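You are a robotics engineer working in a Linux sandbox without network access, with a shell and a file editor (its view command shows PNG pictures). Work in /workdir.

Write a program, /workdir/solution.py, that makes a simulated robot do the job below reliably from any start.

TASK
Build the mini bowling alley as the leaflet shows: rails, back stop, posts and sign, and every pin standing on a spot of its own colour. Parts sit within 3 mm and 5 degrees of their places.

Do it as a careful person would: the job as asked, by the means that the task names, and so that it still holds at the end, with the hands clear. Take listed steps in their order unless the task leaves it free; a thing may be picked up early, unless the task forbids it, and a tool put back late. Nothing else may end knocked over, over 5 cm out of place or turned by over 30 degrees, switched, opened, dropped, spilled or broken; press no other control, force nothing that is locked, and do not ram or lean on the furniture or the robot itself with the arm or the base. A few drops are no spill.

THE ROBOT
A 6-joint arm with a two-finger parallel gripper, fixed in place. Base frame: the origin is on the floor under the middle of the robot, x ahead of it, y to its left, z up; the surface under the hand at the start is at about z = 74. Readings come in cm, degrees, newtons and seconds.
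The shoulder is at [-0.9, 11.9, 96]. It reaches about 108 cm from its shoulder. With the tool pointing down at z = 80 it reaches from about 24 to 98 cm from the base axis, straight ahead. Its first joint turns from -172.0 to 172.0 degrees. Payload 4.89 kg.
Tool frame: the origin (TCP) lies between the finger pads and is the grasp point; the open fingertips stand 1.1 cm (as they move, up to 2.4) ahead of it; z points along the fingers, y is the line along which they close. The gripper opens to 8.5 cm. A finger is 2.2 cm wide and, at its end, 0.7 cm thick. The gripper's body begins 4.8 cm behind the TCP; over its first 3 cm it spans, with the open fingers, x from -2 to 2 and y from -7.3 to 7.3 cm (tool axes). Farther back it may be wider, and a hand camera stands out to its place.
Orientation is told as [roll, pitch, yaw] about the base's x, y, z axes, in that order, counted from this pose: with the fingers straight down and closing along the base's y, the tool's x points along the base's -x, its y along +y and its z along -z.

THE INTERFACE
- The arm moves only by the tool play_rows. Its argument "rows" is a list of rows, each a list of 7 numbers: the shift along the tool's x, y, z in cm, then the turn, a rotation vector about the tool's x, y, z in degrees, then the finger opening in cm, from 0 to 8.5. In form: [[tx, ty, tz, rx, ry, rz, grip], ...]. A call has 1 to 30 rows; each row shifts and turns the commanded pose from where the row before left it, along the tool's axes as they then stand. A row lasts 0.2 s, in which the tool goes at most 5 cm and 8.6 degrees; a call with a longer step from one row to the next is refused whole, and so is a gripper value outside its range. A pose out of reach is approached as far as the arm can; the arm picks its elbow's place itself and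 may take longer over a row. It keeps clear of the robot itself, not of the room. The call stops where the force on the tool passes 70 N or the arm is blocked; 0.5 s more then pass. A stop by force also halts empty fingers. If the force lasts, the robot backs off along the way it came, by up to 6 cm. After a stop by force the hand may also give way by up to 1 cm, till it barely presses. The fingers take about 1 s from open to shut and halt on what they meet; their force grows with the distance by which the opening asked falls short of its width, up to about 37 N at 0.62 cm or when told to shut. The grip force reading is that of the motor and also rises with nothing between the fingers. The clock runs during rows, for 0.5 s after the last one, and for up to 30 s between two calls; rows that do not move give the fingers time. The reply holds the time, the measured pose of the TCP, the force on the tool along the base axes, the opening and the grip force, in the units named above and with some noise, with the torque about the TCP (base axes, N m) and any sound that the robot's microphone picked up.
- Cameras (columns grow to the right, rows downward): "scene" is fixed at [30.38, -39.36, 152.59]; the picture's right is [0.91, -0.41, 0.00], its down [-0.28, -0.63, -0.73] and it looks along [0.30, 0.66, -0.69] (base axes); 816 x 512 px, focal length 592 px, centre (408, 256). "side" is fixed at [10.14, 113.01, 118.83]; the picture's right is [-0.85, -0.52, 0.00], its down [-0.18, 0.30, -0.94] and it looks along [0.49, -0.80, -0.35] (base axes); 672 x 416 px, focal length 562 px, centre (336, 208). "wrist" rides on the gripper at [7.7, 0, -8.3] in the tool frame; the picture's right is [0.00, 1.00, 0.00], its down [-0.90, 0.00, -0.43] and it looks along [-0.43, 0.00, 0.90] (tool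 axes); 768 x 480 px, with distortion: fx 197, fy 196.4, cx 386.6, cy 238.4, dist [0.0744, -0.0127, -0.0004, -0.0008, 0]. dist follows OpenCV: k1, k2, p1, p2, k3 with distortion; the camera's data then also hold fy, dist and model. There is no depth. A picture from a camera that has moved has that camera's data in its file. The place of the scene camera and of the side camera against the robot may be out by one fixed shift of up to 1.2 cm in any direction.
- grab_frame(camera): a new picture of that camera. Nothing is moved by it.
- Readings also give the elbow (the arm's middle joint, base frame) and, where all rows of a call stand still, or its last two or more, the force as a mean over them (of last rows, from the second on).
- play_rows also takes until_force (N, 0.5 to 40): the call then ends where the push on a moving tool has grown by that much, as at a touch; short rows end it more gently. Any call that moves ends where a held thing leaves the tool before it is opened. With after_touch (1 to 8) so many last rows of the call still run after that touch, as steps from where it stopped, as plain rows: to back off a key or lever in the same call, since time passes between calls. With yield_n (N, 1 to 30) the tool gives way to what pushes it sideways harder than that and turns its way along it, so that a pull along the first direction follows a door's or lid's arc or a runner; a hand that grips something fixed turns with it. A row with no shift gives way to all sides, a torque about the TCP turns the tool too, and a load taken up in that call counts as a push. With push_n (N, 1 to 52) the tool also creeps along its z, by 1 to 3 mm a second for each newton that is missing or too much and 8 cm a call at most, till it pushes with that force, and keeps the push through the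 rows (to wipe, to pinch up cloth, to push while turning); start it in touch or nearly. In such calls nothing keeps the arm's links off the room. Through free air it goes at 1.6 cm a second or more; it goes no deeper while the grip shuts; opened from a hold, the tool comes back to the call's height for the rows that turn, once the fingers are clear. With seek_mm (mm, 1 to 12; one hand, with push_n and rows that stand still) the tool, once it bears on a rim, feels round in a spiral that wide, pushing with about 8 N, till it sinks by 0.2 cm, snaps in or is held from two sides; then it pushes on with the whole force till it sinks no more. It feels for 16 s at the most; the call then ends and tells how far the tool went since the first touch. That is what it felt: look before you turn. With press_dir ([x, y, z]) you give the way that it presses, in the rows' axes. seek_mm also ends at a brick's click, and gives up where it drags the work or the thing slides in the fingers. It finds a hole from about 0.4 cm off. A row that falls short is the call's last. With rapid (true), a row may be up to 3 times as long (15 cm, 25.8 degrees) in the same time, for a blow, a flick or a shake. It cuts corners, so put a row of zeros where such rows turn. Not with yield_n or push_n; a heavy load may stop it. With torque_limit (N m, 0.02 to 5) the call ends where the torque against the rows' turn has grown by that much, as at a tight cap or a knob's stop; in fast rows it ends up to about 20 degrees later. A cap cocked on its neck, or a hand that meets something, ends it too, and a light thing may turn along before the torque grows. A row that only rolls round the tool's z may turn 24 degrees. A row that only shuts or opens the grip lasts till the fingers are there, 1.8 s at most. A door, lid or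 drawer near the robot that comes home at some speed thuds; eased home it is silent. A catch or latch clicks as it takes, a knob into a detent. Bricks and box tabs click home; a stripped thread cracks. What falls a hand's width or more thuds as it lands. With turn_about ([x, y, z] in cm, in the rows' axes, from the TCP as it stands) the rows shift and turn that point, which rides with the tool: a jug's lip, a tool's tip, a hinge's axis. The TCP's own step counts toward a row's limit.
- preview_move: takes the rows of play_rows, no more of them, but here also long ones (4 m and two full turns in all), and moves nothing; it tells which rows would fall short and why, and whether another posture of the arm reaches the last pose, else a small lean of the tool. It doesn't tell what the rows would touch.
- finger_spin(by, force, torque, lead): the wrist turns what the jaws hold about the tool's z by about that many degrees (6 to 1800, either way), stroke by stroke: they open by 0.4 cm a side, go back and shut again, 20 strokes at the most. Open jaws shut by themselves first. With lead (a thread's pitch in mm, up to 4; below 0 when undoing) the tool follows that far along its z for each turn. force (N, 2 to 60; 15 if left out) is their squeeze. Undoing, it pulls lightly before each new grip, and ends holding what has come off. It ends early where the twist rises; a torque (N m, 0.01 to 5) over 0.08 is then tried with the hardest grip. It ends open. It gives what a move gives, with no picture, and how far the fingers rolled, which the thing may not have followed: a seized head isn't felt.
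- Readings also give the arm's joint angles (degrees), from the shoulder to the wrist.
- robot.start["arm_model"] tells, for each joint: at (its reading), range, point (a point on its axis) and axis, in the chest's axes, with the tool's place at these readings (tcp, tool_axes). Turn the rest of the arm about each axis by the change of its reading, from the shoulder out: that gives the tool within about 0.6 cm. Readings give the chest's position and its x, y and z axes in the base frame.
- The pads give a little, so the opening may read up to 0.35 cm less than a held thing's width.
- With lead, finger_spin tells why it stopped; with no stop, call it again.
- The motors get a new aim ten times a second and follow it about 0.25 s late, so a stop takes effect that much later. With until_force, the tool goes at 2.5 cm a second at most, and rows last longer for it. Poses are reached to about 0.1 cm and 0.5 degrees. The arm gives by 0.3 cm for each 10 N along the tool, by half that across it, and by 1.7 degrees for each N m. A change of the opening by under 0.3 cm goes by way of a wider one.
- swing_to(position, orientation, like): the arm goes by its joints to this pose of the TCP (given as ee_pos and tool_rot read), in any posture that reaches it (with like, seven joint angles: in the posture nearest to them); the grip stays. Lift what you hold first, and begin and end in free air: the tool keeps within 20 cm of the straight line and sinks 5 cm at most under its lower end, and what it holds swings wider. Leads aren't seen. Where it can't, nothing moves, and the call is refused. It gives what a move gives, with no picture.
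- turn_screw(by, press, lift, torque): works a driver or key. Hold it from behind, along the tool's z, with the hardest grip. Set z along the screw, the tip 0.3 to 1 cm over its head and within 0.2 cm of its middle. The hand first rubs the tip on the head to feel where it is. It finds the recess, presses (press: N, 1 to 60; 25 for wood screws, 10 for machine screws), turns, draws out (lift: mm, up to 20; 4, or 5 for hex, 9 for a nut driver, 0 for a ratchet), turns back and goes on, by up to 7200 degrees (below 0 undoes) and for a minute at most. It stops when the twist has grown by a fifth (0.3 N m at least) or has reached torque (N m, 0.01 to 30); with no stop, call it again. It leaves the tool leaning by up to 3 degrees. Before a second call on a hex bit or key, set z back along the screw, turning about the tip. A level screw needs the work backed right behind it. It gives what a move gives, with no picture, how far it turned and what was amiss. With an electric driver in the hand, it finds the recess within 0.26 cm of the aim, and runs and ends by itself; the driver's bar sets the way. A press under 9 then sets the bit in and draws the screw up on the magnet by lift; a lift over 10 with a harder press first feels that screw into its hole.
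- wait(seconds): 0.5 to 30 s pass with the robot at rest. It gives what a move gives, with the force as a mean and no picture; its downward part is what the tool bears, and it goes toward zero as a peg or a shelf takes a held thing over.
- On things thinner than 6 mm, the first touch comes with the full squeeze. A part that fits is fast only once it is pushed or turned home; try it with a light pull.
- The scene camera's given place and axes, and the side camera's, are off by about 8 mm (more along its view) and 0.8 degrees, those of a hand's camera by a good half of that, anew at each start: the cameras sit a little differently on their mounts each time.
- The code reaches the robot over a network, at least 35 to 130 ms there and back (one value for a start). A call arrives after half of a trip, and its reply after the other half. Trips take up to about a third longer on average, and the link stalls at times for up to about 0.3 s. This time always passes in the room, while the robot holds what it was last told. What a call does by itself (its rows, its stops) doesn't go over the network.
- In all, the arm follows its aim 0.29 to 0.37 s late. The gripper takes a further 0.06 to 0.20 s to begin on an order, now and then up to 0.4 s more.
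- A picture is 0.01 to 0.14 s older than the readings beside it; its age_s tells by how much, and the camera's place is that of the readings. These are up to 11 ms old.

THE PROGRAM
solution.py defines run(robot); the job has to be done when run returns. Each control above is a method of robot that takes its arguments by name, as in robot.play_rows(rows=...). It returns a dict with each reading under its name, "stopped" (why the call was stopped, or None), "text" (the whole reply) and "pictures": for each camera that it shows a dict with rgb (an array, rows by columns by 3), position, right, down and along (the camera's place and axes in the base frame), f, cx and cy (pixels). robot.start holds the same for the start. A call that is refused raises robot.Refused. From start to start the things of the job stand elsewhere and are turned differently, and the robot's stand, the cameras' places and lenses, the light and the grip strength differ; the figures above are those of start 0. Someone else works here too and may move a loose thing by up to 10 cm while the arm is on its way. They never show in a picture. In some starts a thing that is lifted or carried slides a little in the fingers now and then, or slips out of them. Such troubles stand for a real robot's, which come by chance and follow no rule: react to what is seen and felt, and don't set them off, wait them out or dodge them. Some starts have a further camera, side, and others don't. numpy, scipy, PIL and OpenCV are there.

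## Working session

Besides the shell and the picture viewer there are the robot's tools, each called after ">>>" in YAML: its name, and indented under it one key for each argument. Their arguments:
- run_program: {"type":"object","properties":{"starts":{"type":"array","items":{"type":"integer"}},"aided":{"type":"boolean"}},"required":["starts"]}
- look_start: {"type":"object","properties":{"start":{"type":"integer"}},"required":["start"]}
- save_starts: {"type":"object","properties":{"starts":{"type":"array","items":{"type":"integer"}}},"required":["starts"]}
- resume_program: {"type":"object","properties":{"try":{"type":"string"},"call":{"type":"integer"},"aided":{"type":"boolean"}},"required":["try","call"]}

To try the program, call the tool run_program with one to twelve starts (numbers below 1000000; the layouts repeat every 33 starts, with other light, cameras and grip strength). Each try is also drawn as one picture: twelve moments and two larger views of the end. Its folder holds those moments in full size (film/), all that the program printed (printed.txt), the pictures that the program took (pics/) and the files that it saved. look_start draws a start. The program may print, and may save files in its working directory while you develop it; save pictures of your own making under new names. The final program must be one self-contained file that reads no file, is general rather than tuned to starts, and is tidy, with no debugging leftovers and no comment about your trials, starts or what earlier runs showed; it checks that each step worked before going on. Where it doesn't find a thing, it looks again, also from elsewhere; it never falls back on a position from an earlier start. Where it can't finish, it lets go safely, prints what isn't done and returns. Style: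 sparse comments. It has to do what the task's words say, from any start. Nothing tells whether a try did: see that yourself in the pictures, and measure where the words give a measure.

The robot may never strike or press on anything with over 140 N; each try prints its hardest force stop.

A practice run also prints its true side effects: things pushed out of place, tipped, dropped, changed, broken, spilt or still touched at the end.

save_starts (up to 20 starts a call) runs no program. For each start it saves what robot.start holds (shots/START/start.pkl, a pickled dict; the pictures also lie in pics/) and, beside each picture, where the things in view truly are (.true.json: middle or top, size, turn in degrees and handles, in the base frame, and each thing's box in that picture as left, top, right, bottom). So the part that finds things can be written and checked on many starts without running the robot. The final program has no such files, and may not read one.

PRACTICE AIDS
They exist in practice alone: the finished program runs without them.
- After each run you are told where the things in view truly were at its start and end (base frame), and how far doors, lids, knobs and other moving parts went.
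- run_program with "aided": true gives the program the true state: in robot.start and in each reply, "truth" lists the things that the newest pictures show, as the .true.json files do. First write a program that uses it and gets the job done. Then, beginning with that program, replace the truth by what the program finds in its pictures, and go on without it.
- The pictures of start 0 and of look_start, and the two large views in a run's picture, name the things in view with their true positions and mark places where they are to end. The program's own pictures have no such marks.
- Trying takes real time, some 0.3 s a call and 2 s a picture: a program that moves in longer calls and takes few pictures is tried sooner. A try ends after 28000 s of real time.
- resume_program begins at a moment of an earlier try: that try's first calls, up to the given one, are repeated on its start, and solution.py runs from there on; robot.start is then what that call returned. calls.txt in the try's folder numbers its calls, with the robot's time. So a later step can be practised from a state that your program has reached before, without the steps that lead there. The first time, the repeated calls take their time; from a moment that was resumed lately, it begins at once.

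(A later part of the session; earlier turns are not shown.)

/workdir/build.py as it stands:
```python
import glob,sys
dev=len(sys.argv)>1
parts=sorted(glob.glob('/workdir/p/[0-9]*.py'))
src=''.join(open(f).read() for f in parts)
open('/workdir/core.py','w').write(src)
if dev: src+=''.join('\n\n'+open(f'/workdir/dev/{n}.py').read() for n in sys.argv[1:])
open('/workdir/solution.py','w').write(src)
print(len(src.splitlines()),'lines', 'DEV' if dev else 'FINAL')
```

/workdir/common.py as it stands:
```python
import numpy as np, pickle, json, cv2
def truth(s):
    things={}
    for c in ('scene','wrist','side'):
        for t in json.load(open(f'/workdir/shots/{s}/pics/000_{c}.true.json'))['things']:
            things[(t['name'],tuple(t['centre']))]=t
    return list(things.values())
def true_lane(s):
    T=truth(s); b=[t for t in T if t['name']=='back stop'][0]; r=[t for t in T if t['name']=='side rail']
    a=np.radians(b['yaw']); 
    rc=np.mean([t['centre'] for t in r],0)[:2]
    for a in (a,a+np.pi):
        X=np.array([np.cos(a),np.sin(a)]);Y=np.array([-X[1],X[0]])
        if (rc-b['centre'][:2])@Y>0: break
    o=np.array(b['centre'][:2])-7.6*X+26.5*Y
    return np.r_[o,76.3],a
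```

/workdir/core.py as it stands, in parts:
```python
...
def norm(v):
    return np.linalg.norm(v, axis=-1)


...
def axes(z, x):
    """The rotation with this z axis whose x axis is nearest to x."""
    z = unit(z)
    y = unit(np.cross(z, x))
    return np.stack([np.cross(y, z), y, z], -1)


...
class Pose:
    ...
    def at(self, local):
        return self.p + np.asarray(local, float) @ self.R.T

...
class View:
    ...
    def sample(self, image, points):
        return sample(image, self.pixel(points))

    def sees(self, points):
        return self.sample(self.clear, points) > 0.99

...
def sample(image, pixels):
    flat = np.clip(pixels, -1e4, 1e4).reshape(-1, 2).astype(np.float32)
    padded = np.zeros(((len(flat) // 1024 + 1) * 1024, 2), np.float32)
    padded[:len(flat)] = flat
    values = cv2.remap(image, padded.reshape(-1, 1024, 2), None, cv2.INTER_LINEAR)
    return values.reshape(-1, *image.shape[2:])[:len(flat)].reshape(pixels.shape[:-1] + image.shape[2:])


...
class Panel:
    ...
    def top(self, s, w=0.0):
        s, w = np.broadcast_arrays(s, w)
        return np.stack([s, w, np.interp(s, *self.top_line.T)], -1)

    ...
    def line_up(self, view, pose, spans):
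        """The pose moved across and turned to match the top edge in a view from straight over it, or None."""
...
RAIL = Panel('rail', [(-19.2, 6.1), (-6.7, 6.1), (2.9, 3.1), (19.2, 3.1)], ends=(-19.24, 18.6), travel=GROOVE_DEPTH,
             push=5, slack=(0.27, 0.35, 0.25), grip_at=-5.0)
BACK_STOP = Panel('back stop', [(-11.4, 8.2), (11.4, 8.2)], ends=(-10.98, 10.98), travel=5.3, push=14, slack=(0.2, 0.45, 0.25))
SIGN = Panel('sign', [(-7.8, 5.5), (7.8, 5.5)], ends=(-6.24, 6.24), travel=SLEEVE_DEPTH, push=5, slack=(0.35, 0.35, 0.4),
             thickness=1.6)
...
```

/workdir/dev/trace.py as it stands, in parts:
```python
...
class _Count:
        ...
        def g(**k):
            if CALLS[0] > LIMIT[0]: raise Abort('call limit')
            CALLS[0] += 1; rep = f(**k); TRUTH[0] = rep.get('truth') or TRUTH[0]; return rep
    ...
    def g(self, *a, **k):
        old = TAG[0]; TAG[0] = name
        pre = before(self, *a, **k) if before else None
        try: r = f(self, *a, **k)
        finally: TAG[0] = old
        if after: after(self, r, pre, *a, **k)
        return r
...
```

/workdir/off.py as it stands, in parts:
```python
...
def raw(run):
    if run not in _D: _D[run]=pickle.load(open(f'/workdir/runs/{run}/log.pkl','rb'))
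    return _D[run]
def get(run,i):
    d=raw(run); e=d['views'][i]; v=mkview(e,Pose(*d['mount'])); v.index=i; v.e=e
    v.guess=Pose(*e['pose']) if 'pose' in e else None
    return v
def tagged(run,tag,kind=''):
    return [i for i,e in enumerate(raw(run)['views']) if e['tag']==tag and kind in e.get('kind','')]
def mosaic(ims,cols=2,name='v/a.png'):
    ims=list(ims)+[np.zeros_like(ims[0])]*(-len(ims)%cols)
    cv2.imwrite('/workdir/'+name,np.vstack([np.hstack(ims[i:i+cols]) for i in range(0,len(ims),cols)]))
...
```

>>> run_program:
  starts: [8,25,12,9]
  aided: true

```text
start 8: the program ran to its end; ended at 665 s after 398 calls; force stops 0; side effects: bl green0 is still touched; picture: runs/016_start8/film.png
truly, at the start (base frame, cm): side rail middle [71.8, 26.0, 78.2], turned -90.0 degrees; side rail middle [76.0, 26.0, 78.2], turned -90.0 degrees; back stop middle [65.0, -0.5, 79.3], turned 0.0 degrees; dowel post middle [60.0, -12.5, 81.6], turned -90.0 degrees; dowel post middle [66.0, -12.5, 81.6], turned -90.0 degrees; strike sign middle [65.7, -4.2, 77.6], turned 173.0 degrees; red bottle pin middle [51.7, 59.1, 79.1], turned 64.0 degrees; yellow bottle pin middle [70.2, 73.3, 75.5], turned 177.0 degrees; yellow bottle pin middle [57.4, 58.2, 79.1], turned 176.0 degrees; green bottle pin middle [46.8, 75.5, 75.5], turned 2.0 degrees; green bottle pin middle [65.1, 61.4, 79.1], turned -70.0 degrees; green bottle pin middle [71.7, 54.4, 79.1], turned -13.0 degrees; blue bottle pin middle [47.7, 51.7, 79.1], turned -11.0 degrees; blue bottle pin middle [52.5, 67.6, 79.1], turned 88.0 degrees; blue bottle pin middle [80.8, 55.3, 78.3], turned 130.0 degrees; blue bottle pin middle [60.4, 51.2, 79.1], turned -76.0 degrees
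truly, at the end (base frame, cm): side rail middle [47.6, 26.8, 78.4], turned -90.0 degrees; side rail middle [67.2, 26.9, 78.4], turned -90.0 degrees; back stop middle [57.5, 9.2, 80.4], turned 0.0 degrees; dowel post middle [50.4, 6.0, 83.0], turned -60.0 degrees; dowel post middle [64.4, 6.0, 83.0], turned -90.0 degrees; strike sign middle [57.4, 6.0, 88.5], turned 0.0 degrees; red bottle pin middle [51.7, 59.1, 79.1], turned 64.0 degrees; yellow bottle pin middle [70.2, 73.3, 75.5], turned 177.0 degrees; yellow bottle pin middle [57.4, 58.2, 79.1], turned 176.0 degrees; green bottle pin middle [46.8, 75.3, 80.4], turned 2.0 degrees; green bottle pin middle [57.4, 16.8, 80.5], turned 110.0 degrees; green bottle pin middle [52.8, 17.1, 80.5], turned -147.0 degrees; blue bottle pin middle [50.8, 13.0, 80.5], turned -145.0 degrees; blue bottle pin middle [64.1, 13.0, 80.5], turned 14.0 degrees; blue bottle pin middle [55.2, 13.0, 80.5], turned -82.0 degrees; blue bottle pin middle [59.7, 13.2, 80.5], turned -15.0 degrees
255 p90] lower short 0.18 F [-0.8 -0.8  1.3] stopped in r
[371 c257 p90] lower short 0.15 F [ 0.5 -1.   0.7] stopped in r
[374 c259 p90] lower short 0.16 F [-0.3  0.5  1.4] stopped in r
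[376 c261 p90] lower short 0.21 F [-0.3 -0.4  1.2] stopped in r
[388 c272 p95] pins b(3.04,25.27) b(-4.88,41.65) gL(-10.40,45.32) g(14.34,28.46) g(7.78,35.44) yL(12.65,43.23) y(-0.00,32.22) r(-5.69,33.14) b*(0.08,-0.11) b*(-0.00,-0.00)
[391 c274 p96] take blue pin [ 2.98 25.2  -1.33] tilt 0 open 3.6 e[-0.04 -0.    0.15] t0.3/0
[400 c282 p97] lower short 0.08 F [-0.2  0.  -0.9] stopped in r
[413 c293 p102] pins b(-4.88,41.65) gL(-10.40,45.32) g(14.34,28.46) g(7.78,35.44) yL(12.65,43.23) y(-0.00,32.22) r(-5.69,33.14) b*(0.08,-0.10) b*(-0.00,-0.00) b*(-0.00,-0.00)
pin: things are not as last seen
[417 c295 p103] let_go
[428 c305 p107] pins b(-4.85,41.63) gL(-10.42,45.36) g(14.34,28.46) g(7.79,35.44) yL(12.62,43.17) y(0.03,32.21) r(-5.70,33.13) b*(0.08,-0.10) b*(-0.00,-0.00) b*(-0.00,-0.00)
[431 c307 p108] take blue pin [-4.85 41.63 -1.27] tilt 0 open 3.6 e[ 0.02 -0.    0.2 ] t0.1/0
[443 c315 p109] lower short 0.15 F [-0.3  0.   1.2] stopped in r
[450 c320 p111] take green pin [14.41 28.5  -1.34] tilt 0 open 3.6 e[0.03 0.05 0.13] t0.7/0
[462 c328 p112] lower short 0.06 F [0.2 0.2 1.2] stopped in r
[467 c333 p114] take green pin [ 7.78 35.31 -1.37] tilt 0 open 3.6 e[ 0.02 -0.08  0.1 ] t0.5/0
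[480 c342 p115] lower short 0.02 F [-0.4  1.   0.5] stopped in r
[486 c347 p117] take green pin [-10.41  45.35  -0.81] tilt 90 open 3.6 e[ 0.01  0.07 -0.04] t90.7/90
pin: no free way for the hand
[491 c352 p118] let_go
[496 c357 p118] lower short 0.04 F [ 0.3 -0.8 -0.2] stopped in r
[506 c368 p122] lane moved [0.05 0.1  0.  ] 0.29
[506 c368 p122] pins b*(-0.06,-0.03) gL(-10.27,45.15) g*(-0.03,0.07) g*(-0.06,-0.18) yL(12.79,43.01) y(0.24,32.08) r(-5.51,32.99) b*(0.08,-0.10) b*(-0.00,-0.00) b*(-0.00,-0.00)
[511 c370 p123] take green pin [-10.3   45.21  -0.91] tilt 90 open 3.6 e[-0.03  0.07 -0.09] t90.0/90
pin: no free way for the hand
[516 c375 p124] let_go
[521 c380 p124] lower short 0.11 F [0.  0.6 0.5] stopped in r
[532 c391 p128] pins b*(-0.06,-0.03) gL(-10.30,45.11) g*(-0.03,0.07) g*(-0.06,-0.18) yL(12.79,43.01) y(0.20,32.14) r(-5.53,33.01) b*(0.08,-0.10) b*(-0.00,-0.00) b*(-0.00,-0.00)
[536 c393 p129] take green pin [-10.3   45.15  -0.9 ] tilt 90 open 3.6 e[-0.05  0.01 -0.07] t89.8/90
pin: no free way for the hand
[541 c398 p130] let_go
[541 c398 p130] ABORT troubles
[541 c398 p130] end

start 25: the program ran to its end; ended at 400 s after 288 calls; force stops 0; side effects: none; picture: runs/016_start25/film.png
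truly, at the start (base frame, cm): side rail middle [81.8, 21.0, 78.2], turned -90.0 degrees; side rail middle [86.0, 21.0, 78.2], turned -90.0 degrees; back stop middle [75.0, -5.5, 79.3], turned 0.0 degrees; dowel post middle [70.0, -17.5, 81.6], turned -90.0 degrees; dowel post middle [76.0, -17.5, 81.6], turned -90.0 degrees; strike sign middle [65.8, -12.6, 77.6], turned 1.0 degrees; red bottle pin middle [70.4, 47.8, 79.1], turned 10.0 degrees; yellow bottle pin middle [73.3, 61.8, 79.1], turned -107.0 degrees; yellow bottle pin middle [67.7, 56.3, 79.1], turned -91.0 degrees; green bottle pin middle [66.4, 62.9, 79.1], turned -48.0 degrees; green bottle pin middle [92.9, 52.3, 75.5], turned 88.0 degrees; green bottle pin middle [81.7, 62.9, 79.1], turned -177.0 degrees; blue bottle pin middle [58.3, 47.7, 79.1], turned -143.0 degrees; blue bottle pin middle [72.0, 54.3, 79.1], turned -90.0 degrees; blue bottle pin middle [65.3, 71.6, 78.2], turned -25.0 degrees; blue bottle pin middle [51.7, 57.8, 75.5], turned 90.0 degrees
truly, at the end (base frame, cm): side rail middle [57.4, 21.6, 78.4], turned -90.0 degrees; side rail middle [86.0, 21.0, 78.2], turned -90.0 degrees; back stop middle [75.0, -5.5, 79.3], turned 0.0 degrees; dowel post middle [70.0, -17.5, 81.6], turned -90.0 degrees; dowel post middle [76.0, -17.5, 81.6], turned -90.0 degrees; strike sign middle [65.8, -12.6, 77.6], turned 1.0 degrees; red bottle pin middle [70.4, 47.8, 79.1], turned 10.0 degrees; yellow bottle pin middle [73.3, 61.8, 79.1], turned -107.0 degrees; yellow bottle pin middle [67.7, 56.3, 79.1], turned -91.0 degrees; green bottle pin middle [66.4, 62.9, 79.1], turned -48.0 degrees; green bottle pin middle [92.9, 52.3, 75.5], turned 88.0 degrees; green bottle pin middle [81.7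, 62.9, 79.1], turned -177.0 degrees; blue bottle pin middle [58.3, 47.7, 79.1], turned -143.0 degrees; blue bottle pin middle [72.0, 54.3, 79.1], turned -90.0 degrees; blue bottle pin middle [65.3, 71.6, 78.2], turned -25.0 degrees; blue bottle pin middle [51.7, 57.8, 75.5], turned 90.0 degrees
ed in r
[173 c96 p39] load rail d [ 0. -0.  0.] [-0.  0.  0.] at [-9.78  0.16 -0.49] e[ 0.01 -0.26 -0.04] t0.3/1 dyaw 0.1
[177 c100 p39] lower short 0.64 F [-0.1  0.5 -0.3] stopped in r
[193 c101 p39] seek [-0.09 -0.86 -0.9 ] stopped in row 5: it sank and bears again, or is held from two sides; the commanded pose is now the measured one
[194 c102 p40] lane moved [-0.07 -0.15  0.  ] -0.08
[195 c102 p40] load rail d [ 0.3  -0.    0.85] [-0.  -4.2  0. ] at [-9.74  0.81 -0.34] e[-0.01 -0.14  0.6 ] t3.9/0 dyaw -0.4
[200 c106 p40] lower short 0.97 F [ 0.3 -0.2  0.4] stopped in r
[203 c107 p40] seek [-0.03 -0.12 -0.59] stopped in row 5: it sank and bears again, or is held from two sides; the commanded pose is now the measured one
[204 c108 p41] lane moved [-0.04  0.1   0.  ] -0.06
[204 c108 p41] load rail None at [-9.74  0.81 -0.49] e[ 0.04 -0.13  0.06] t0.3/1 dyaw -0.0
rail: it does not go in
[207 c109 p41] let_go
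[214 c113 p41] lower short 1.97 F [0.5 0.8 0.2] stopped in r
[272 c164 p65] stock bl blL bl bl grL gr gr ye ye re ra ra ba po po si
[282 c169 p67] panel rail True [14.62  0.69 -1.11] yaw 90.2 e[0.09 0.23 0.03] t0.0/0 dyaw 0.1
[282 c169 p67] take rail [14.62  0.69 -1.11] tilt 0 open 2.0 e[0.09 0.23 0.03] t0.0/0 dyaw 0.1
[291 c176 p69] load rail d [-0. -0.  0.] [-0.  0. -0.] at [-9.85  0.69  3.  ] e[0.03 0.16 0.04] t0.1/0 dyaw 0.2
[295 c179 p69] lower short 0.79 F [ 0.1  0.5 -0.4] stopped in r
[307 c180 p69] seek [-0.1   0.27 -0.87] stopped in row 5: it sank and bears again, or is held from two sides; the commanded pose is now the measured one
[308 c181 p70] lane moved [-0.06 -0.11  0.  ] 0.09
[309 c181 p70] load rail d [-0.02 -0.    0.01] [0.  0.2 0. ] at [-9.83  1.07 -0.97] e[-0.02  0.13 -0.02] t0.1/0 dyaw 0.2
[319 c188 p72] panel rail True [-9.69  0.83 -0.93] yaw 90.0 e[0.12 0.08 0.02] t0.0/0 dyaw -0.0
[319 c188 p72] panel rail False [18.86  0.08 -1.1 ] yaw 89.9 e[ 0.07 -0.07  0.05] t0.0/0 dyaw -0.1
rail: it does not show where it was
[319 c188 p72] let_go
[369 c238 p96] stock bl blL bl bl grL gr gr ye ye re ra* ra ba po po si
[369 c238 p96] panel rail False [18.8 -0.  -1.1] yaw 90.0 e[ 0.01 -0.14  0.05] t0.0/0 dyaw 0.0
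rail: it does not show where it was
[369 c238 p96] let_go
[423 c288 p120] stock bl blL bl bl grL gr gr ye ye re ra* ra ba po po si
[423 c288 p120] panel rail False [18.8 -0.  -1.1] yaw 90.0 e[ 0.01 -0.14  0.05] t0.0/0 dyaw 0.0
rail: it does not show where it was
[423 c288 p120] let_go
[423 c288 p120] ABORT troubles
[423 c288 p120] end

start 12: the program ran to its end; ended at 1019 s after 600 calls; force stops 0; side effects: none; picture: runs/016_start12/film.png
truly, at the start (base frame, cm): side rail middle [71.8, 21.0, 78.2], turned -90.0 degrees; side rail middle [76.0, 21.0, 78.2], turned -90.0 degrees; back stop middle [65.0, -5.5, 79.3], turned 0.0 degrees; dowel post middle [60.0, -17.5, 81.6], turned -90.0 degrees; dowel post middle [66.0, -17.5, 81.6], turned -90.0 degrees; strike sign middle [61.3, -27.2, 77.3], turned 112.0 degrees; red bottle pin middle [60.6, 48.4, 79.1], turned 28.0 degrees; yellow bottle pin middle [68.3, 68.6, 78.2], turned 33.0 degrees; yellow bottle pin middle [47.7, 54.1, 79.1], turned 15.0 degrees; green bottle pin middle [60.9, 69.0, 78.2], turned 57.0 degrees; green bottle pin middle [82.8, 49.0, 78.2], turned -42.0 degrees; green bottle pin middle [54.7, 51.8, 79.1], turned 61.0 degrees; blue bottle pin middle [57.2, 59.9, 79.1], turned -148.0 degrees; blue bottle pin middle [50.6, 62.1, 79.1], turned -35.0 degrees; blue bottle pin middle [70.8, 60.0, 79.1], turned -63.0 degrees; blue bottle pin middle [47.5, 48.2, 79.1], turned 99.0 degrees
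truly, at the end (base frame, cm): side rail middle [47.7, 21.8, 78.4], turned -90.0 degrees; side rail middle [67.3, 21.8, 78.4], turned -90.0 degrees; back stop middle [57.5, 4.3, 80.4], turned 0.0 degrees; dowel post middle [50.4, 1.0, 83.0], turned -60.0 degrees; dowel post middle [64.4, 1.0, 83.0], turned -90.0 degrees; strike sign middle [57.5, 1.0, 88.5], turned 0.0 degrees; red bottle pin middle [57.4, 19.8, 80.5], turned -167.0 degrees; yellow bottle pin middle [59.6, 16.1, 80.5], turned 138.0 degrees; yellow bottle pin middle [55.1, 15.9, 80.5], turned 135.0 degrees; green bottle pin middle [57.4, 12.0, 80.5], turned 177.0 degrees; green bottle pin middle [61.8, 12.1, 80.5], turned 33.0 degrees; green bottle pin middle [52.8, 12.1, 80.5], turned -54.0 degrees; blue bottle pin middle [55.2, 8.1, 80.5], turned -163.0 degrees; blue bottle pin middle [50.5, 8.1, 80.5], turned -28.0 degrees; blue bottle pin middle [64.1, 8.0, 80.5], turned -168.0 degrees; blue bottle pin middle [59.7, 8.0, 80.5], turned 114.0 degrees
06,-0.08) b*(0.09,-0.10)
[592 c441 p148] take green pin [-3.96 -8.89 -0.09] tilt 0 open 3.6 e[-0.08  0.16 -0.02] t3.2/0
[600 c449 p149] lower short -0.11 F [ 0.4 -0.2 -0.1] stopped in r
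[611 c460 p154] pins b*(-0.10,-0.07) g*(-0.11,0.11) y(-9.66,33.29) y(11.05,47.62) r(3.23,27.50) b*(0.06,-0.04) g(25.49,28.04) b*(0.07,-0.14) b*(0.09,-0.10) g(-3.40,-9.41)
[615 c462 p155] take green pin [-3.45 -9.45 -0.05] tilt 0 open 3.6 e[-0.05 -0.04  0.03] t0.4/0
[627 c471 p156] lower short -0.03 F [-0.4  0.   0.6] stopped in r
[632 c476 p158] take green pin [25.5  28.01 -2.37] tilt 15 open 3.6 e[0.04 0.03 0.02] t0.2/0
[643 c485 p159] lower short -0.04 F [-0.1 -1.5  0.1] stopped in r
[654 c496 p164] pins b*(-0.11,-0.03) g*(0.01,0.17) y(-9.66,33.29) y(11.05,47.62) r(3.23,27.50) g*(-0.10,0.13) b*(0.02,-0.09) g*(-0.03,0.01) b*(0.04,0.00) b*(0.07,-0.14)
[658 c498 p165] take yellow pin [-9.61 33.16 -1.5 ] tilt 0 open 3.6 e[ 0.04  0.02 -0.01] t0.3/0
[668 c506 p166] lower short -0.10 F [-0.5  0.   1.1] stopped in r
[670 c508 p166] lower short -0.09 F [-0.9 -0.1  0.2] stopped in r
[681 c519 p171] pins b*(-0.11,-0.03) y*(0.02,0.00) y(11.05,47.62) r(3.21,27.39) g*(-0.07,0.02) b*(0.04,-0.11) g*(-0.01,0.11) b*(0.13,0.04) b*(0.07,-0.14) g*(0.01,0.17)
[684 c521 p172] take yellow pin [10.87 47.61 -2.33] tilt 15 open 3.6 e[-0.07 -0.    0.05] t0.3/0
[696 c530 p173] lower short 0.01 F [-0.2 -0.2  0.5] stopped in r
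[707 c541 p178] pins b*(-0.08,0.01) y*(-0.02,0.07) y*(0.06,0.05) r(3.21,27.39) g*(-0.01,0.10) b*(0.05,-0.11) g*(-0.02,0.10) b*(0.06,0.03) b*(0.08,-0.17) g*(0.00,0.18)
[710 c543 p179] take red pin [ 3.24 27.42 -1.34] tilt 0 open 3.6 e[-0.    0.01  0.14] t0.1/0
[719 c552 p180] lower short 0.04 F [0.8 0.6 0.2] stopped in r
[730 c563 p185] pins b*(-0.11,-0.03) y*(-0.06,0.06) y*(0.07,0.07) r*(-0.02,-0.04) g*(-0.04,-0.01) b*(0.08,-0.08) g*(-0.03,0.08) b*(0.06,0.06) b(6.84,-13.13) g(0.05,-8.78)
[736 c565 p186] take blue pin [  6.86 -13.06  -0.04] tilt 15 open 3.6 e[ 0.01 -0.07  0.05] t1.5/0
[746 c574 p187] lower short -0.01 F [ 0.3 -0.4  0.2] stopped in r
[760 c585 p192] pins b*(-0.12,-0.03) y*(-0.04,0.06) y*(0.16,-0.00) r*(0.17,-0.06) b*(0.08,-0.12) g*(-0.06,0.04) b*(0.08,0.05) g*(0.07,0.05) b(6.88,-13.16) g(4.83,-9.25)
[766 c587 p193] take blue pin [  6.86 -13.18  -0.03] tilt 0 open 3.6 e[ 0.02 -0.06  0.06] t0.5/0
[775 c595 p194] lower short -0.04 F [ 0.3 -0.  -0.9] stopped in r
pin: things are not as last seen
[781 c600 p196] let_go
[781 c600 p196] ABORT troubles
[781 c600 p196] end

start 9: the program ran to its end; ended at 758 s after 465 calls; force stops 1, the hardest at 72 N; side effects: bl blue1 is still touched; bl board is still touched; picture: runs/016_start9/film.png
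truly, at the start (base frame, cm): side rail middle [71.8, 16.0, 78.2], turned -90.0 degrees; side rail middle [76.0, 16.0, 78.2], turned -90.0 degrees; back stop middle [65.0, -10.5, 79.3], turned 0.0 degrees; dowel post middle [60.0, -22.5, 81.6], turned -90.0 degrees; dowel post middle [66.0, -22.5, 81.6], turned -90.0 degrees; strike sign middle [54.4, -30.5, 77.3], turned 40.0 degrees; red bottle pin middle [59.0, 50.5, 79.1], turned -1.0 degrees; yellow bottle pin middle [48.7, 63.8, 75.5], turned -143.0 degrees; yellow bottle pin middle [48.2, 45.0, 79.1], turned -112.0 degrees; green bottle pin middle [53.0, 50.9, 79.1], turned 163.0 degrees; green bottle pin middle [82.7, 52.5, 78.2], turned 100.0 degrees; green bottle pin middle [65.9, 62.6, 78.2], turned -48.0 degrees; blue bottle pin middle [60.8, 42.5, 79.1], turned -81.0 degrees; blue bottle pin middle [51.4, 70.2, 75.5], turned -16.0 degrees; blue bottle pin middle [72.3, 45.4, 79.1], turned -79.0 degrees; blue bottle pin middle [75.8, 53.7, 79.1], turned 111.0 degrees
truly, at the end (base frame, cm): side rail middle [47.6, 16.6, 78.4], turned -90.0 degrees; side rail middle [67.2, 16.7, 78.4], turned -90.0 degrees; back stop middle [57.4, -1.0, 80.4], turned 0.0 degrees; dowel post middle [50.5, -4.2, 83.0], turned 124.0 degrees; dowel post middle [64.5, -4.1, 83.0], turned -86.0 degrees; strike sign middle [57.4, -4.2, 88.5], turned 0.0 degrees; red bottle pin middle [59.0, 50.5, 79.1], turned -1.0 degrees; yellow bottle pin middle [48.7, 63.8, 75.5], turned -143.0 degrees; yellow bottle pin middle [47.3, 40.2, 76.4], turned -62.0 degrees; green bottle pin middle [55.9, 46.8, 76.4], turned -143.0 degrees; green bottle pin middle [82.7, 52.5, 78.2], turned 100.0 degrees; green bottle pin middle [65.9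, 62.6, 78.2], turned -48.0 degrees; blue bottle pin middle [59.7, 2.9, 80.5], turned -140.0 degrees; blue bottle pin middle [43.4, 31.0, 93.5], turned 37.0 degrees; blue bottle pin middle [55.2, 2.8, 80.5], turned -79.0 degrees; blue bottle pin middle [50.6, 2.8, 80.5], turned 1.0 degrees
. 0.] at [  0.03 -20.02  16.43] e[ 0.07 -0.05 -0.11] t0.2/1 dyaw -0.0
[444 c333 p112] lower short 0.59 F [-0.1  0.8  0.5] stopped in r
[463 c334 p112] seek [ 0.03 -0.   -0.01] None
[465 c335 p113] load sign d [-0.    0.   -0.72] [-0.  0.  0.] at [  0.14 -20.05   9.31] e[-0.04  0.02 -0.14] t0.5/0 dyaw 0.5
[473 c342 p115] panel sign True [ -0.01 -19.98   9.41] yaw 0.2 e[ 0.03 -0.02 -0.03] t0.0/0 dyaw 0.4
pin: things are not as last seen
[478 c346 p117] let_go
[489 c357 p121] pins b(18.53,37.84) b(15.03,29.55) bL(-6.92,50.25) b(3.48,26.65) g(25.41,36.61) g(-4.25,35.11) g(8.66,46.73) yL(-5.91,44.66) y(-9.13,29.20) r(1.71,34.66)
[492 c359 p122] take blue pin [18.58 37.8  -1.37] tilt 0 open 3.6 e[0.01 0.05 0.09] t0.2/0
[504 c368 p123] lower short -0.04 F [ 0.5 -0.6  0.7] stopped in r
[510 c373 p125] take blue pin [15.   29.58 -1.4 ] tilt 0 open 3.6 e[-0.03  0.09  0.06] t0.1/0
[520 c381 p126] lower short 0.01 F [-0.7 -0.4  0.4] stopped in r
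[531 c392 p131] pins bL(-6.92,50.25) b(3.48,26.65) g(25.41,36.61) g(-4.25,35.11) g(8.66,46.73) yL(-5.91,44.66) y(-9.13,29.20) r(1.71,34.66) b(-7.54,-12.16) b*(-0.02,-0.14)
[534 c394 p132] take blue pin [ -7.54 -12.23  -0.03] tilt 0 open 3.6 e[0.06 0.   0.03] t0.3/0
[543 c402 p133] lower short -0.03 F [1.2 0.3 1.1] stopped in r
pin: things are not as last seen
[547 c407 p135] let_go
[556 c417 p139] pins bL(-6.92,50.25) b(3.52,26.64) g(25.39,36.60) g(-4.23,35.10) g(8.71,46.73) yL(-5.91,44.66) y(-9.10,29.18) r(1.74,34.67) b*(-0.12,-0.06) b*(-0.02,-0.14)
[558 c419 p140] take blue pin [ 3.52 26.64 -1.33] tilt 0 open 3.6 e[-0.    0.03  0.13] t0.3/0
[567 c427 p141] lower short 0.09 F [-0.3  0.5  0.6] stopped in r
[574 c432 p143] take blue pin [-6.98 50.27 -0.72] tilt 90 open 3.6 e[ 0.02 -0.01  0.01] t91.1/90
pin: a move was stopped: stopped in row 14: the force on the tool passed its limit at 72 N (the readings are from after the stop); the commanded pose is now the measured one
[584 c439 p144] let_go
[594 c445 p144] lower short -0.01 F [1.1 0.3 0.1] stopped in r
[605 c456 p148] pins bL(-7.06,50.35) b*(0.05,-0.02) g(25.39,36.60) g(-4.23,35.10) g(8.70,46.76) yL(-5.89,44.64) y(-9.10,29.18) r(1.74,34.67) b*(-0.12,-0.06) b*(-0.02,-0.14)
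[607 c458 p149] take blue pin [-7.06 50.32 -0.76] tilt 90 open 3.6 e[ 0.03  0.04 -0.02] t90.9/90
pin: a move was stopped: stopped in row 6: the arm was blocked (hand on something outside); the commanded pose is now the measured one
[616 c465 p150] let_go
[616 c465 p150] ABORT troubles
[616 c465 p150] end
```

```bash
cd /workdir && cat > lg.sh <<'EOF'
#!/bin/bash
sed 's/array//g; s/stopped in row 5: it sank.*/sank/; s/stopped in r$/S/; s/  */ /g; s/\[ /[/g; s/ \]/]/g' runs/$1/printed.txt | cut -c1-${W:-125} | sed -n "${2:-1,999}p"
EOF
chmod +x lg.sh; ./lg.sh 016_start25 3,26; echo; ./lg.sh 016_start9 3,62
```

```text
[130 c65 p32] panel rail True [14.52 -0.16 -1.27] yaw 90.0 e[0.1 -0.2 -0.12] t1.0/0 dyaw 0.0
[130 c65 p32] take rail [14.52 -0.16 -1.27] tilt 0 open 2.0 e[0.1 -0.2 -0.12] t1.0/0 dyaw 0.0
[141 c72 p34] load rail d [0.02 -0. 0.02] [0. -0.2 -0.] at [-9.71 0.68 2.98] e[0.07 -0.23 -0.17] t0.1/1 dyaw 0.1
[145 c75 p34] lower short -0.27 F [0.8 -0.3 -0.6] S
[147 c76 p35] load rail d [0.09 0. 0.18] [-0. -1.2 0.] at [-9.77 0.82 -0.93] e[0. -0.18 0.01] t1.8/0 dyaw 0.1
[153 c80 p35] lower short -0.18 F [0.6 0.3 0.1] S
[155 c81 p36] load rail d [0.16 0. 0.36] [-0. -2.4 0.] at [-9.81 0.79 -0.69] e[-0.02 -0.16 0.25] t2.7/0 dyaw 0.1
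[160 c85 p36] lower short 0.44 F [0.5 0.4 0.5] S
[162 c86 p37] load rail d [-0.05 -0. -0.11] [-0. -0.2 0.] at [-9.78 0.41 -0.53] e[0.01 -0.23 0.02] t0.6/1 dyaw 0.1
[166 c90 p37] lower short 0.36 F [0. 0.1 1.] S
[168 c91 p38] load rail d [0.02 -0. 0.04] [-0. -0.2 0.] at [-9.8 0.35 -0.47] e[-0.01 -0.19 -0.02] t0.6/1 dyaw 0.1
[172 c95 p38] lower short 0.38 F [-1. -1.1 -0.3] S
[173 c96 p39] load rail d [0. -0. 0.] [-0. 0. 0.] at [-9.78 0.16 -0.49] e[0.01 -0.26 -0.04] t0.3/1 dyaw 0.1
[177 c100 p39] lower short 0.64 F [-0.1 0.5 -0.3] S
[193 c101 p39] seek [-0.09 -0.86 -0.9] sank
[194 c102 p40] lane moved [-0.07 -0.15 0.] -0.08
[195 c102 p40] load rail d [0.3 -0. 0.85] [-0. -4.2 0.] at [-9.74 0.81 -0.34] e[-0.01 -0.14 0.6] t3.9/0 dyaw -0.4
[200 c106 p40] lower short 0.97 F [0.3 -0.2 0.4] S
[203 c107 p40] seek [-0.03 -0.12 -0.59] sank
[204 c108 p41] lane moved [-0.04 0.1 0.] -0.06
[204 c108 p41] load rail None at [-9.74 0.81 -0.49] e[0.04 -0.13 0.06] t0.3/1 dyaw -0.0
rail: it does not go in
[207 c109 p41] let_go
[214 c113 p41] lower short 1.97 F [0.5 0.8 0.2] S

[130 c65 p32] panel rail True [14.51 0.25 -1.13] yaw 90.0 e[0.1 0.26 0.03] t0.0/0 dyaw 0.0
[130 c65 p32] take rail [14.51 0.25 -1.13] tilt 0 open 2.0 e[0.1 0.26 0.03] t0.0/0 dyaw 0.0
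[141 c72 p34] load rail d [-0. -0. -0.02] [-0. 0. 0.] at [-9.83 0.67 2.89] e[-0.03 0.26 -0.05] t0.1/0 dyaw 0.0
[144 c75 p34] lower short 0.73 F [-0.5 0. 0.6] S
[150 c76 p34] seek [-0.04 0.09 -0.83] sank
[152 c77 p35] lane moved [-0.01 -0.1 0.] 0.14
[153 c77 p35] load rail d [-0.17 -0. -0.29] [0. 2.2 -0.] at [-9.8 0.88 -1.21] e[-0.02 0.21 -0.26] t1.3/0 dyaw 0.1
[160 c84 p37] panel rail True [-9.68 0.85 -0.96] yaw 90.0 e[0.09 0.12 -0.] t0.0/0 dyaw 0.2
[166 c90 p40] panel rail True [18.69 0.14 -1.13] yaw 89.9 e[0.07 0.09 0.03] t0.0/0 dyaw 0.1
[166 c90 p40] take rail [18.69 0.14 -1.13] tilt 0 open 2.0 e[0.07 0.09 0.03] t0.0/0 dyaw 0.1
[174 c97 p42] load rail d [-0. 0. 0.] [0. -0. -0.] at [9.89 0.75 2.95] e[-0.03 0.07 0.01] t0.0/0 dyaw 0.0
[176 c100 p42] lower short 0.43 F [0.5 0.2 0.4] S
[177 c101 p43] load rail d [-0. -0. 0.] [-0. -0. 0.] at [9.8 0.82 -0.47] e[-0.02 0.14 -0.01] t0.1/0 dyaw 0.1
[180 c105 p43] lower short 0.84 F [-0.2 -0.4 0.3] S
[183 c106 p43] seek [-0.01 0.09 -0.86] sank
[184 c107 p44] load rail d [0. 0. 0.] [0. -0. 0.] at [9.83 0.94 -0.92] e[-0.01 0.06 0.04] t0.3/0 dyaw -0.0
[193 c116 p47] panel rail True [9.95 0.39 -1.11] yaw 90.0 e[0.11 -0.37 -0.15] t1.7/0 dyaw 0.2
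[193 c116 p47] take rail [9.8 0.39 -1.11] tilt 0 open 2.0 e[-0.02 -0.28 -0.15] t0.0/0 dyaw 0.2
[199 c122 p48] lower short -0.21 F [-0.81 -4.3 7.2] 
[200 c123 p49] load rail d [0. -0. 0.] [0. 0. 0.] at [9.74 0.59 -1.11] e[-0.08 -0.37 -0.16] t0.1/0 dyaw 0.2
[210 c130 p51] panel rail True [9.88 1.05 -0.94] yaw 90.1 e[0.05 0.08 0.02] t0.0/0 dyaw 0.2
[210 c130 p51] take rail [9.8 1.05 -0.94] tilt 0 open 2.0 e[-0.02 0.08 0.02] t0.0/0 dyaw 0.2
[218 c136 p52] lower short -0.02 F [-1.49 2.8 -0.2] S
[220 c137 p53] load rail d [-0. -0. 0.] [-0. 0. 0.] at [9.87 0.86 -0.91] e[0.06 0.08 -0.05] t0.2/0 dyaw 0.2
[230 c146 p56] panel rail True [9.9 0.3 -1.2] yaw 90.1 e[0.08 -0.6 -0.24] t2.4/0 dyaw 0.3
[230 c146 p56] take rail [9.8 0.3 -1.2] tilt 0 open 2.0 e[-0.02 -0.47 -0.24] t0.0/0 dyaw 0.2
[237 c152 p57] lower short -0.31 F [-0.82 -7.1 4.2] 
[238 c153 p58] lane moved [-0.02 0.13 0.] 0.22
[238 c153 p58] load rail d [-0. 0. 0.] [0. 0. -0.] at [9.85 0.39 -1.21] e[-0.01 -0.51 -0.25] t0.1/0 dyaw 0.3
[245 c160 p60] panel rail True [9.92 1.39 -0.85] yaw 90.1 e[0.06 0.46 0.11] t1.4/0 dyaw 0.5
[245 c160 p60] take rail [9.8 1.39 -0.85] tilt 0 open 2.0 e[-0.05 0.38 0.11] t0.0/0 dyaw 0.4
[252 c166 p61] lower short 0.07 F [-0.68 2.6 0.7] S
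[253 c167 p62] lane moved [0. -0.09 0.] -0.13
[253 c167 p62] load rail d [0. -0. 0.] [0. 0. 0.] at [9.8 1.07 -0.82] e[-0.05 0.35 0.04] t0.1/0 dyaw 0.4
[263 c176 p65] lane moved [0.02 -0.07 0.] -0.07
[263 c176 p65] panel rail True [9.89 0.66 -0.97] yaw 90.0 e[0.07 -0.15 -0.01] t0.0/0 dyaw 0.2
[270 c182 p68] panel back stop True [7.48 -26.46 -1.18] yaw -0.1 e[-0.15 -0.07 -0.08] t1.3/0 dyaw 0.1
[270 c182 p68] take back stop [7.48 -26.46 -1.18] tilt 0 open 2.0 e[-0.15 -0.07 -0.08] t1.3/0 dyaw 0.1
[280 c189 p70] load back stop d [0. 0. -1.85] [-0. -0.6 -0.] at [0.07 -16.75 6.41] e[-0.16 0.01 -0.09] t0.7/1 dyaw 0.0
[287 c193 p70] lower short -0.09 F [-2. -1.29 6.1] 
[288 c194 p71] load back stop d [0.1 -0. -0.05] [-0. -1. -0.] at [0.14 -16.78 -0.14] e[-0.13 -0.02 -0.14] t1.4/0 dyaw 0.4
[297 c203 p74] panel back stop True [0.02 -16.87 -0.06] yaw 0.1 e[-0.18 -0.09 -0.05] t1.8/0 dyaw 0.3
[297 c203 p74] take back stop [0.02 -16.75 -0.06] tilt 0 open 2.0 e[-0.05 0.01 -0.05] t0.0/0 dyaw 0.2
[305 c209 p75] lower short -0.03 F [-3.5 0.21 14.1] 
[306 c210 p76] load back stop d [-0. 0. 0.] [0. 0. 0.] at [-0.04 -16.73 -0.03] e[-0.11 0.05 -0.02] t0.1/0 dyaw 0.2
[315 c219 p79] panel back stop True [-0.02 -16.81 -0.04] yaw 0.0 e[-0.22 -0.04 -0.04] t1.9/0 dyaw 0.2
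[315 c219 p79] take back stop [-0.02 -16.75 -0.04] tilt 0 open 2.0 e[-0.08 0.01 -0.03] t0.0/0 dyaw 0.2
[322 c225 p80] lower short -0.05 F [-3.5 1.41 12.4] 
[323 c226 p81] load back stop d [-0. -0. 0.] [-0. -0. -0.] at [0.04 -16.72 -0.05] e[-0.05 0.03 -0.04] t0.4/0 dyaw 0.3
[331 c235 p84] panel back stop True [-0.02 -16.79 -0.08] yaw 0.1 e[-0.24 -0.04 -0.08] t2.0/0 dyaw 0.3
[331 c235 p84] take back stop [-0.02 -16.75 -0.08] tilt 0 open 2.0 e[-0.09 0.01 -0.07] t0.0/0 dyaw 0.2
[338 c241 p85] lower short -0.09 F [-2.2 0.61 13.1] 
[339 c242 p86] load back stop d [0. -0. 0.] [-0. -0. -0.] at [0.02 -16.78 -0.09] e[-0.06 -0.02 -0.08] t0.2/0 dyaw 0.3
[348 c251 p89] panel back stop True [-0.02 -16.84 -0.06] yaw 0.2 e[-0.21 -0.08 -0.05] t1.7/0 dyaw 0.4
[348 c251 p89] take back stop [-0.02 -16.75 -0.06] tilt 0 open 2.0 e[-0.09 0.01 -0.05] t0.0/0 dyaw 0.2
[354 c257 p90] lower short -0.06 F [-2.8 0.31 10.9] 
[355 c258 p91] load back stop d [-0. 0. 0.] [-0. 0. -0.] at [-0.01 -16.77 -0.06] e[-0.08 -0.01 -0.05] t0.1/0 dyaw 0.1
[363 c267 p94] panel back stop True [-0.04 -16.81 -0.07] yaw -0.0 e[-0.24 -0.05 -0.07] t1.7/0 dyaw 0.2
[363 c267 p94] take back stop [-0.04 -16.75 -0.07] tilt 0 open 2.0 e[-0.11 0.01 -0.07] t0.0/0 dyaw 0.2
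[368 c273 p95] lower short -0.08 F [-4.2 0.41 12.4] 
```

```bash
cd /workdir && cat > t19.py <<'EOF'
from off import *
def true_pose(v,kind,key,g):
    t=min([t for t in v.truth if key in t['name']],key=lambda t:norm(g.p-t['centre']))
    h=kind.top_line[:,1].max(); return Pose(np.array(t['centre'])-(h/2-0.05*(kind is RAIL))*Z,axes(Z,g.x)),t
def phases(kind,v,g):
    s=np.arange(*kind.ends,kind.FLUTE/8); pts=g.at(kind.top(s[:,None],np.array([-0.08,0.08])))
    light=np.sqrt(v.sample(v.rgb,pts)[...,0]+8); pat=(light[:,0]-light[:,1])*v.sees(pts).all(1); pat-=uniform_filter1d(pat,8)
    c=pat*np.exp(-2j*np.pi*s/kind.FLUTE); n=len(s)//32
    c=c[:n*32].reshape(n,32).mean(1); return np.unwrap(np.angle(c))*kind.FLUTE/2/np.pi,np.abs(c)
if __name__=='__main__':
  for kind,key in ((RAIL,'rail'),(BACK_STOP,'back'),(SIGN,'sign')):
    for run in ('016_start9','016_start12','016_start8'):
        for i in tagged(run,'look_at_panel',key)[:3]:
            e=raw(run)['views'][i]
            for j in e['views'][-1:]:
                v=get(run,j); g,t=true_pose(v,kind,key,Pose(*e['pose'])); g=kind.line_up(v,g,(1,.5))
                if g: ph,a=phases(kind,v,g); print(key,run[9:],j,t['tilt'],ph,'amp %.2f'%np.median(a))
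EOF
python build.py >/dev/null; python t19.py
```

```text
rail 9 31 0 [-0.32 -0.29 -0.4  -0.32 -0.31 -0.1  -0.2   0.05 -0.19 -0.38 -0.22 -0.35] amp 0.16
rail 9 36 0 [-0.34 -0.31 -0.27 -0.31 -0.3  -0.09 -0.19  0.07 -0.27 -0.19 -0.19 -0.22] amp 0.15
rail 9 38 0 [-0.38 -0.36 -0.32 -0.27 -0.24 -0.22 -0.16  0.03 -0.13 -0.47 -0.36 -0.35] amp 0.15
rail 12 31 0 [-0.33 -0.23 -0.32 -0.25 -0.27 -0.12 -0.2   0.02 -0.25 -0.17 -0.28 -0.3 ] amp 0.22
rail 12 36 0 [-0.28 -0.25 -0.27 -0.2  -0.23 -0.04 -0.12  0.03 -0.19 -0.2  -0.25 -0.3 ] amp 0.18
rail 12 38 0 [-0.29 -0.27 -0.33 -0.28 -0.28 -0.01  0.12 -0.01 -0.3  -0.24 -0.27 -0.31] amp 0.16
rail 8 30 0 [-0.26 -0.17 -0.27 -0.25 -0.24 -0.1  -0.12 -0.08 -0.24 -0.29 -0.29 -0.32] amp 0.20
rail 8 35 0 [-0.05  0.16  0.18  0.12  0.22  0.38  0.6   0.83  0.88  0.99  1.    0.99] amp 0.13
rail 8 37 0 [0.02 0.13 0.2  0.1  0.24 0.27 0.62 0.86 0.91 1.02 0.96 1.  ] amp 0.18
back 9 66 0 [-0.12 -0.11 -0.08 -0.06 -0.03 -0.04 -0.06] amp 0.44
back 9 67 0 [-0.14 -0.04 -0.05 -0.    0.03  0.01  0.  ] amp 0.34
back 9 72 0 [-0.03  0.06 -0.01 -0.   -0.01 -0.07 -0.1 ] amp 0.41
back 12 46 0 [-0.1  -0.09 -0.05 -0.03  0.   -0.02 -0.05] amp 0.35
back 12 47 0 [-0.19 -0.02 -0.02  0.03  0.04  0.03  0.09] amp 0.28
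back 12 52 0 [-0.06  0.   -0.03 -0.02 -0.03 -0.09 -0.16] amp 0.39
back 8 45 0 [ 0.04  0.11  0.04 -0.   -0.01 -0.09 -0.31] amp 0.42
back 8 46 0 [ 0.37  0.06 -0.06 -0.08 -0.12 -0.18 -0.28] amp 0.30
back 8 51 0 [-0.07 -0.06 -0.01  0.02  0.06  0.03  0.05] amp 0.31
sign 9 109 11 [0.24 0.38 0.46 0.46] amp 2.50
sign 9 114 0 [0.34 0.3  0.28 0.28] amp 2.22
sign 12 67 4 [0.32 0.41 0.48 0.49] amp 1.62
sign 12 72 0 [-0.34 -0.39 -0.42 -0.4 ] amp 1.84
sign 12 73 0 [-0.38 -0.4  -0.42 -0.42] amp 1.64
sign 8 71 0 [-0.35 -0.39 -0.41 -0.41] amp 1.89
sign 8 72 0 [0.37 0.34 0.31 0.31] amp 1.57
sign 8 73 0 [-0.37 -0.4  -0.43 -0.42] amp 1.60
```

```bash
cd /workdir && cat > t20.py <<'EOF'
from t19 import *
ims=[]
for kind,key,rng in ((RAIL,'rail',(-17,-7)),(RAIL,'rail',(-6.5,2.7)),(RAIL,'rail',(3,18)),(BACK_STOP,'back',(-10,10)),(SIGN,'sign',(-6,6))):
    run='016_start12'; i=tagged(run,'look_at_panel',key)[1]; e=raw(run)['views'][i]
    v=get(run,i); g,t=true_pose(v,kind,key,Pose(*e['pose'])); g=kind.line_up(v,g,(1,.5))
    s=np.arange(*rng,0.04); pts=g.at(kind.top(s[:,None],np.array([-0.08,0.08]))); l=np.sqrt(v.sample(v.rgb,pts)[...,0]+8)
    P=np.arange(0.3,1.2,0.004); w=np.hanning(len(s))
    for name,p in (('anti',l[:,0]-l[:,1]),('sym',l.sum(1))):
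        a=np.abs(np.exp(-2j*np.pi*s/P[:,None])@((p-p.mean())*w))/w.sum(); print(key,rng,name,'%.3f amp %.2f'%(P[a.argmax()],a.max()))
for kind,key in ((RAIL,'rail'),(BACK_STOP,'back'),(SIGN,'sign')):
    run='016_start12'; i=tagged(run,'look_at_panel',key)[1]; e=raw(run)['views'][i]
    for j in e['views'][:2]:
        v=get(run,j); g,t=true_pose(v,kind,key,Pose(*e['pose'])); g=kind.line_up(v,g,(1,.5))
        ims.append(v.sample(v.rgb,g.at(kind.top(np.arange(-20,20,1/36)[None],np.arange(-.7,.7,1/36)[:,None])))[...,::-1].astype(np.uint8))
mosaic(ims,1)
EOF
python t20.py
```

```text
rail (-17, -7) anti 0.388 amp 0.45
rail (-17, -7) sym 0.768 amp 0.95
rail (-6.5, 2.7) anti 0.368 amp 0.32
rail (-6.5, 2.7) sym 0.732 amp 1.10
rail (3, 18) anti 0.384 amp 0.27
rail (3, 18) sym 0.768 amp 1.06
back (-10, 10) anti 0.760 amp 0.31
back (-10, 10) sym 0.764 amp 1.11
sign (-6, 6) anti 0.772 amp 1.86
sign (-6, 6) sym 0.740 amp 0.89
```

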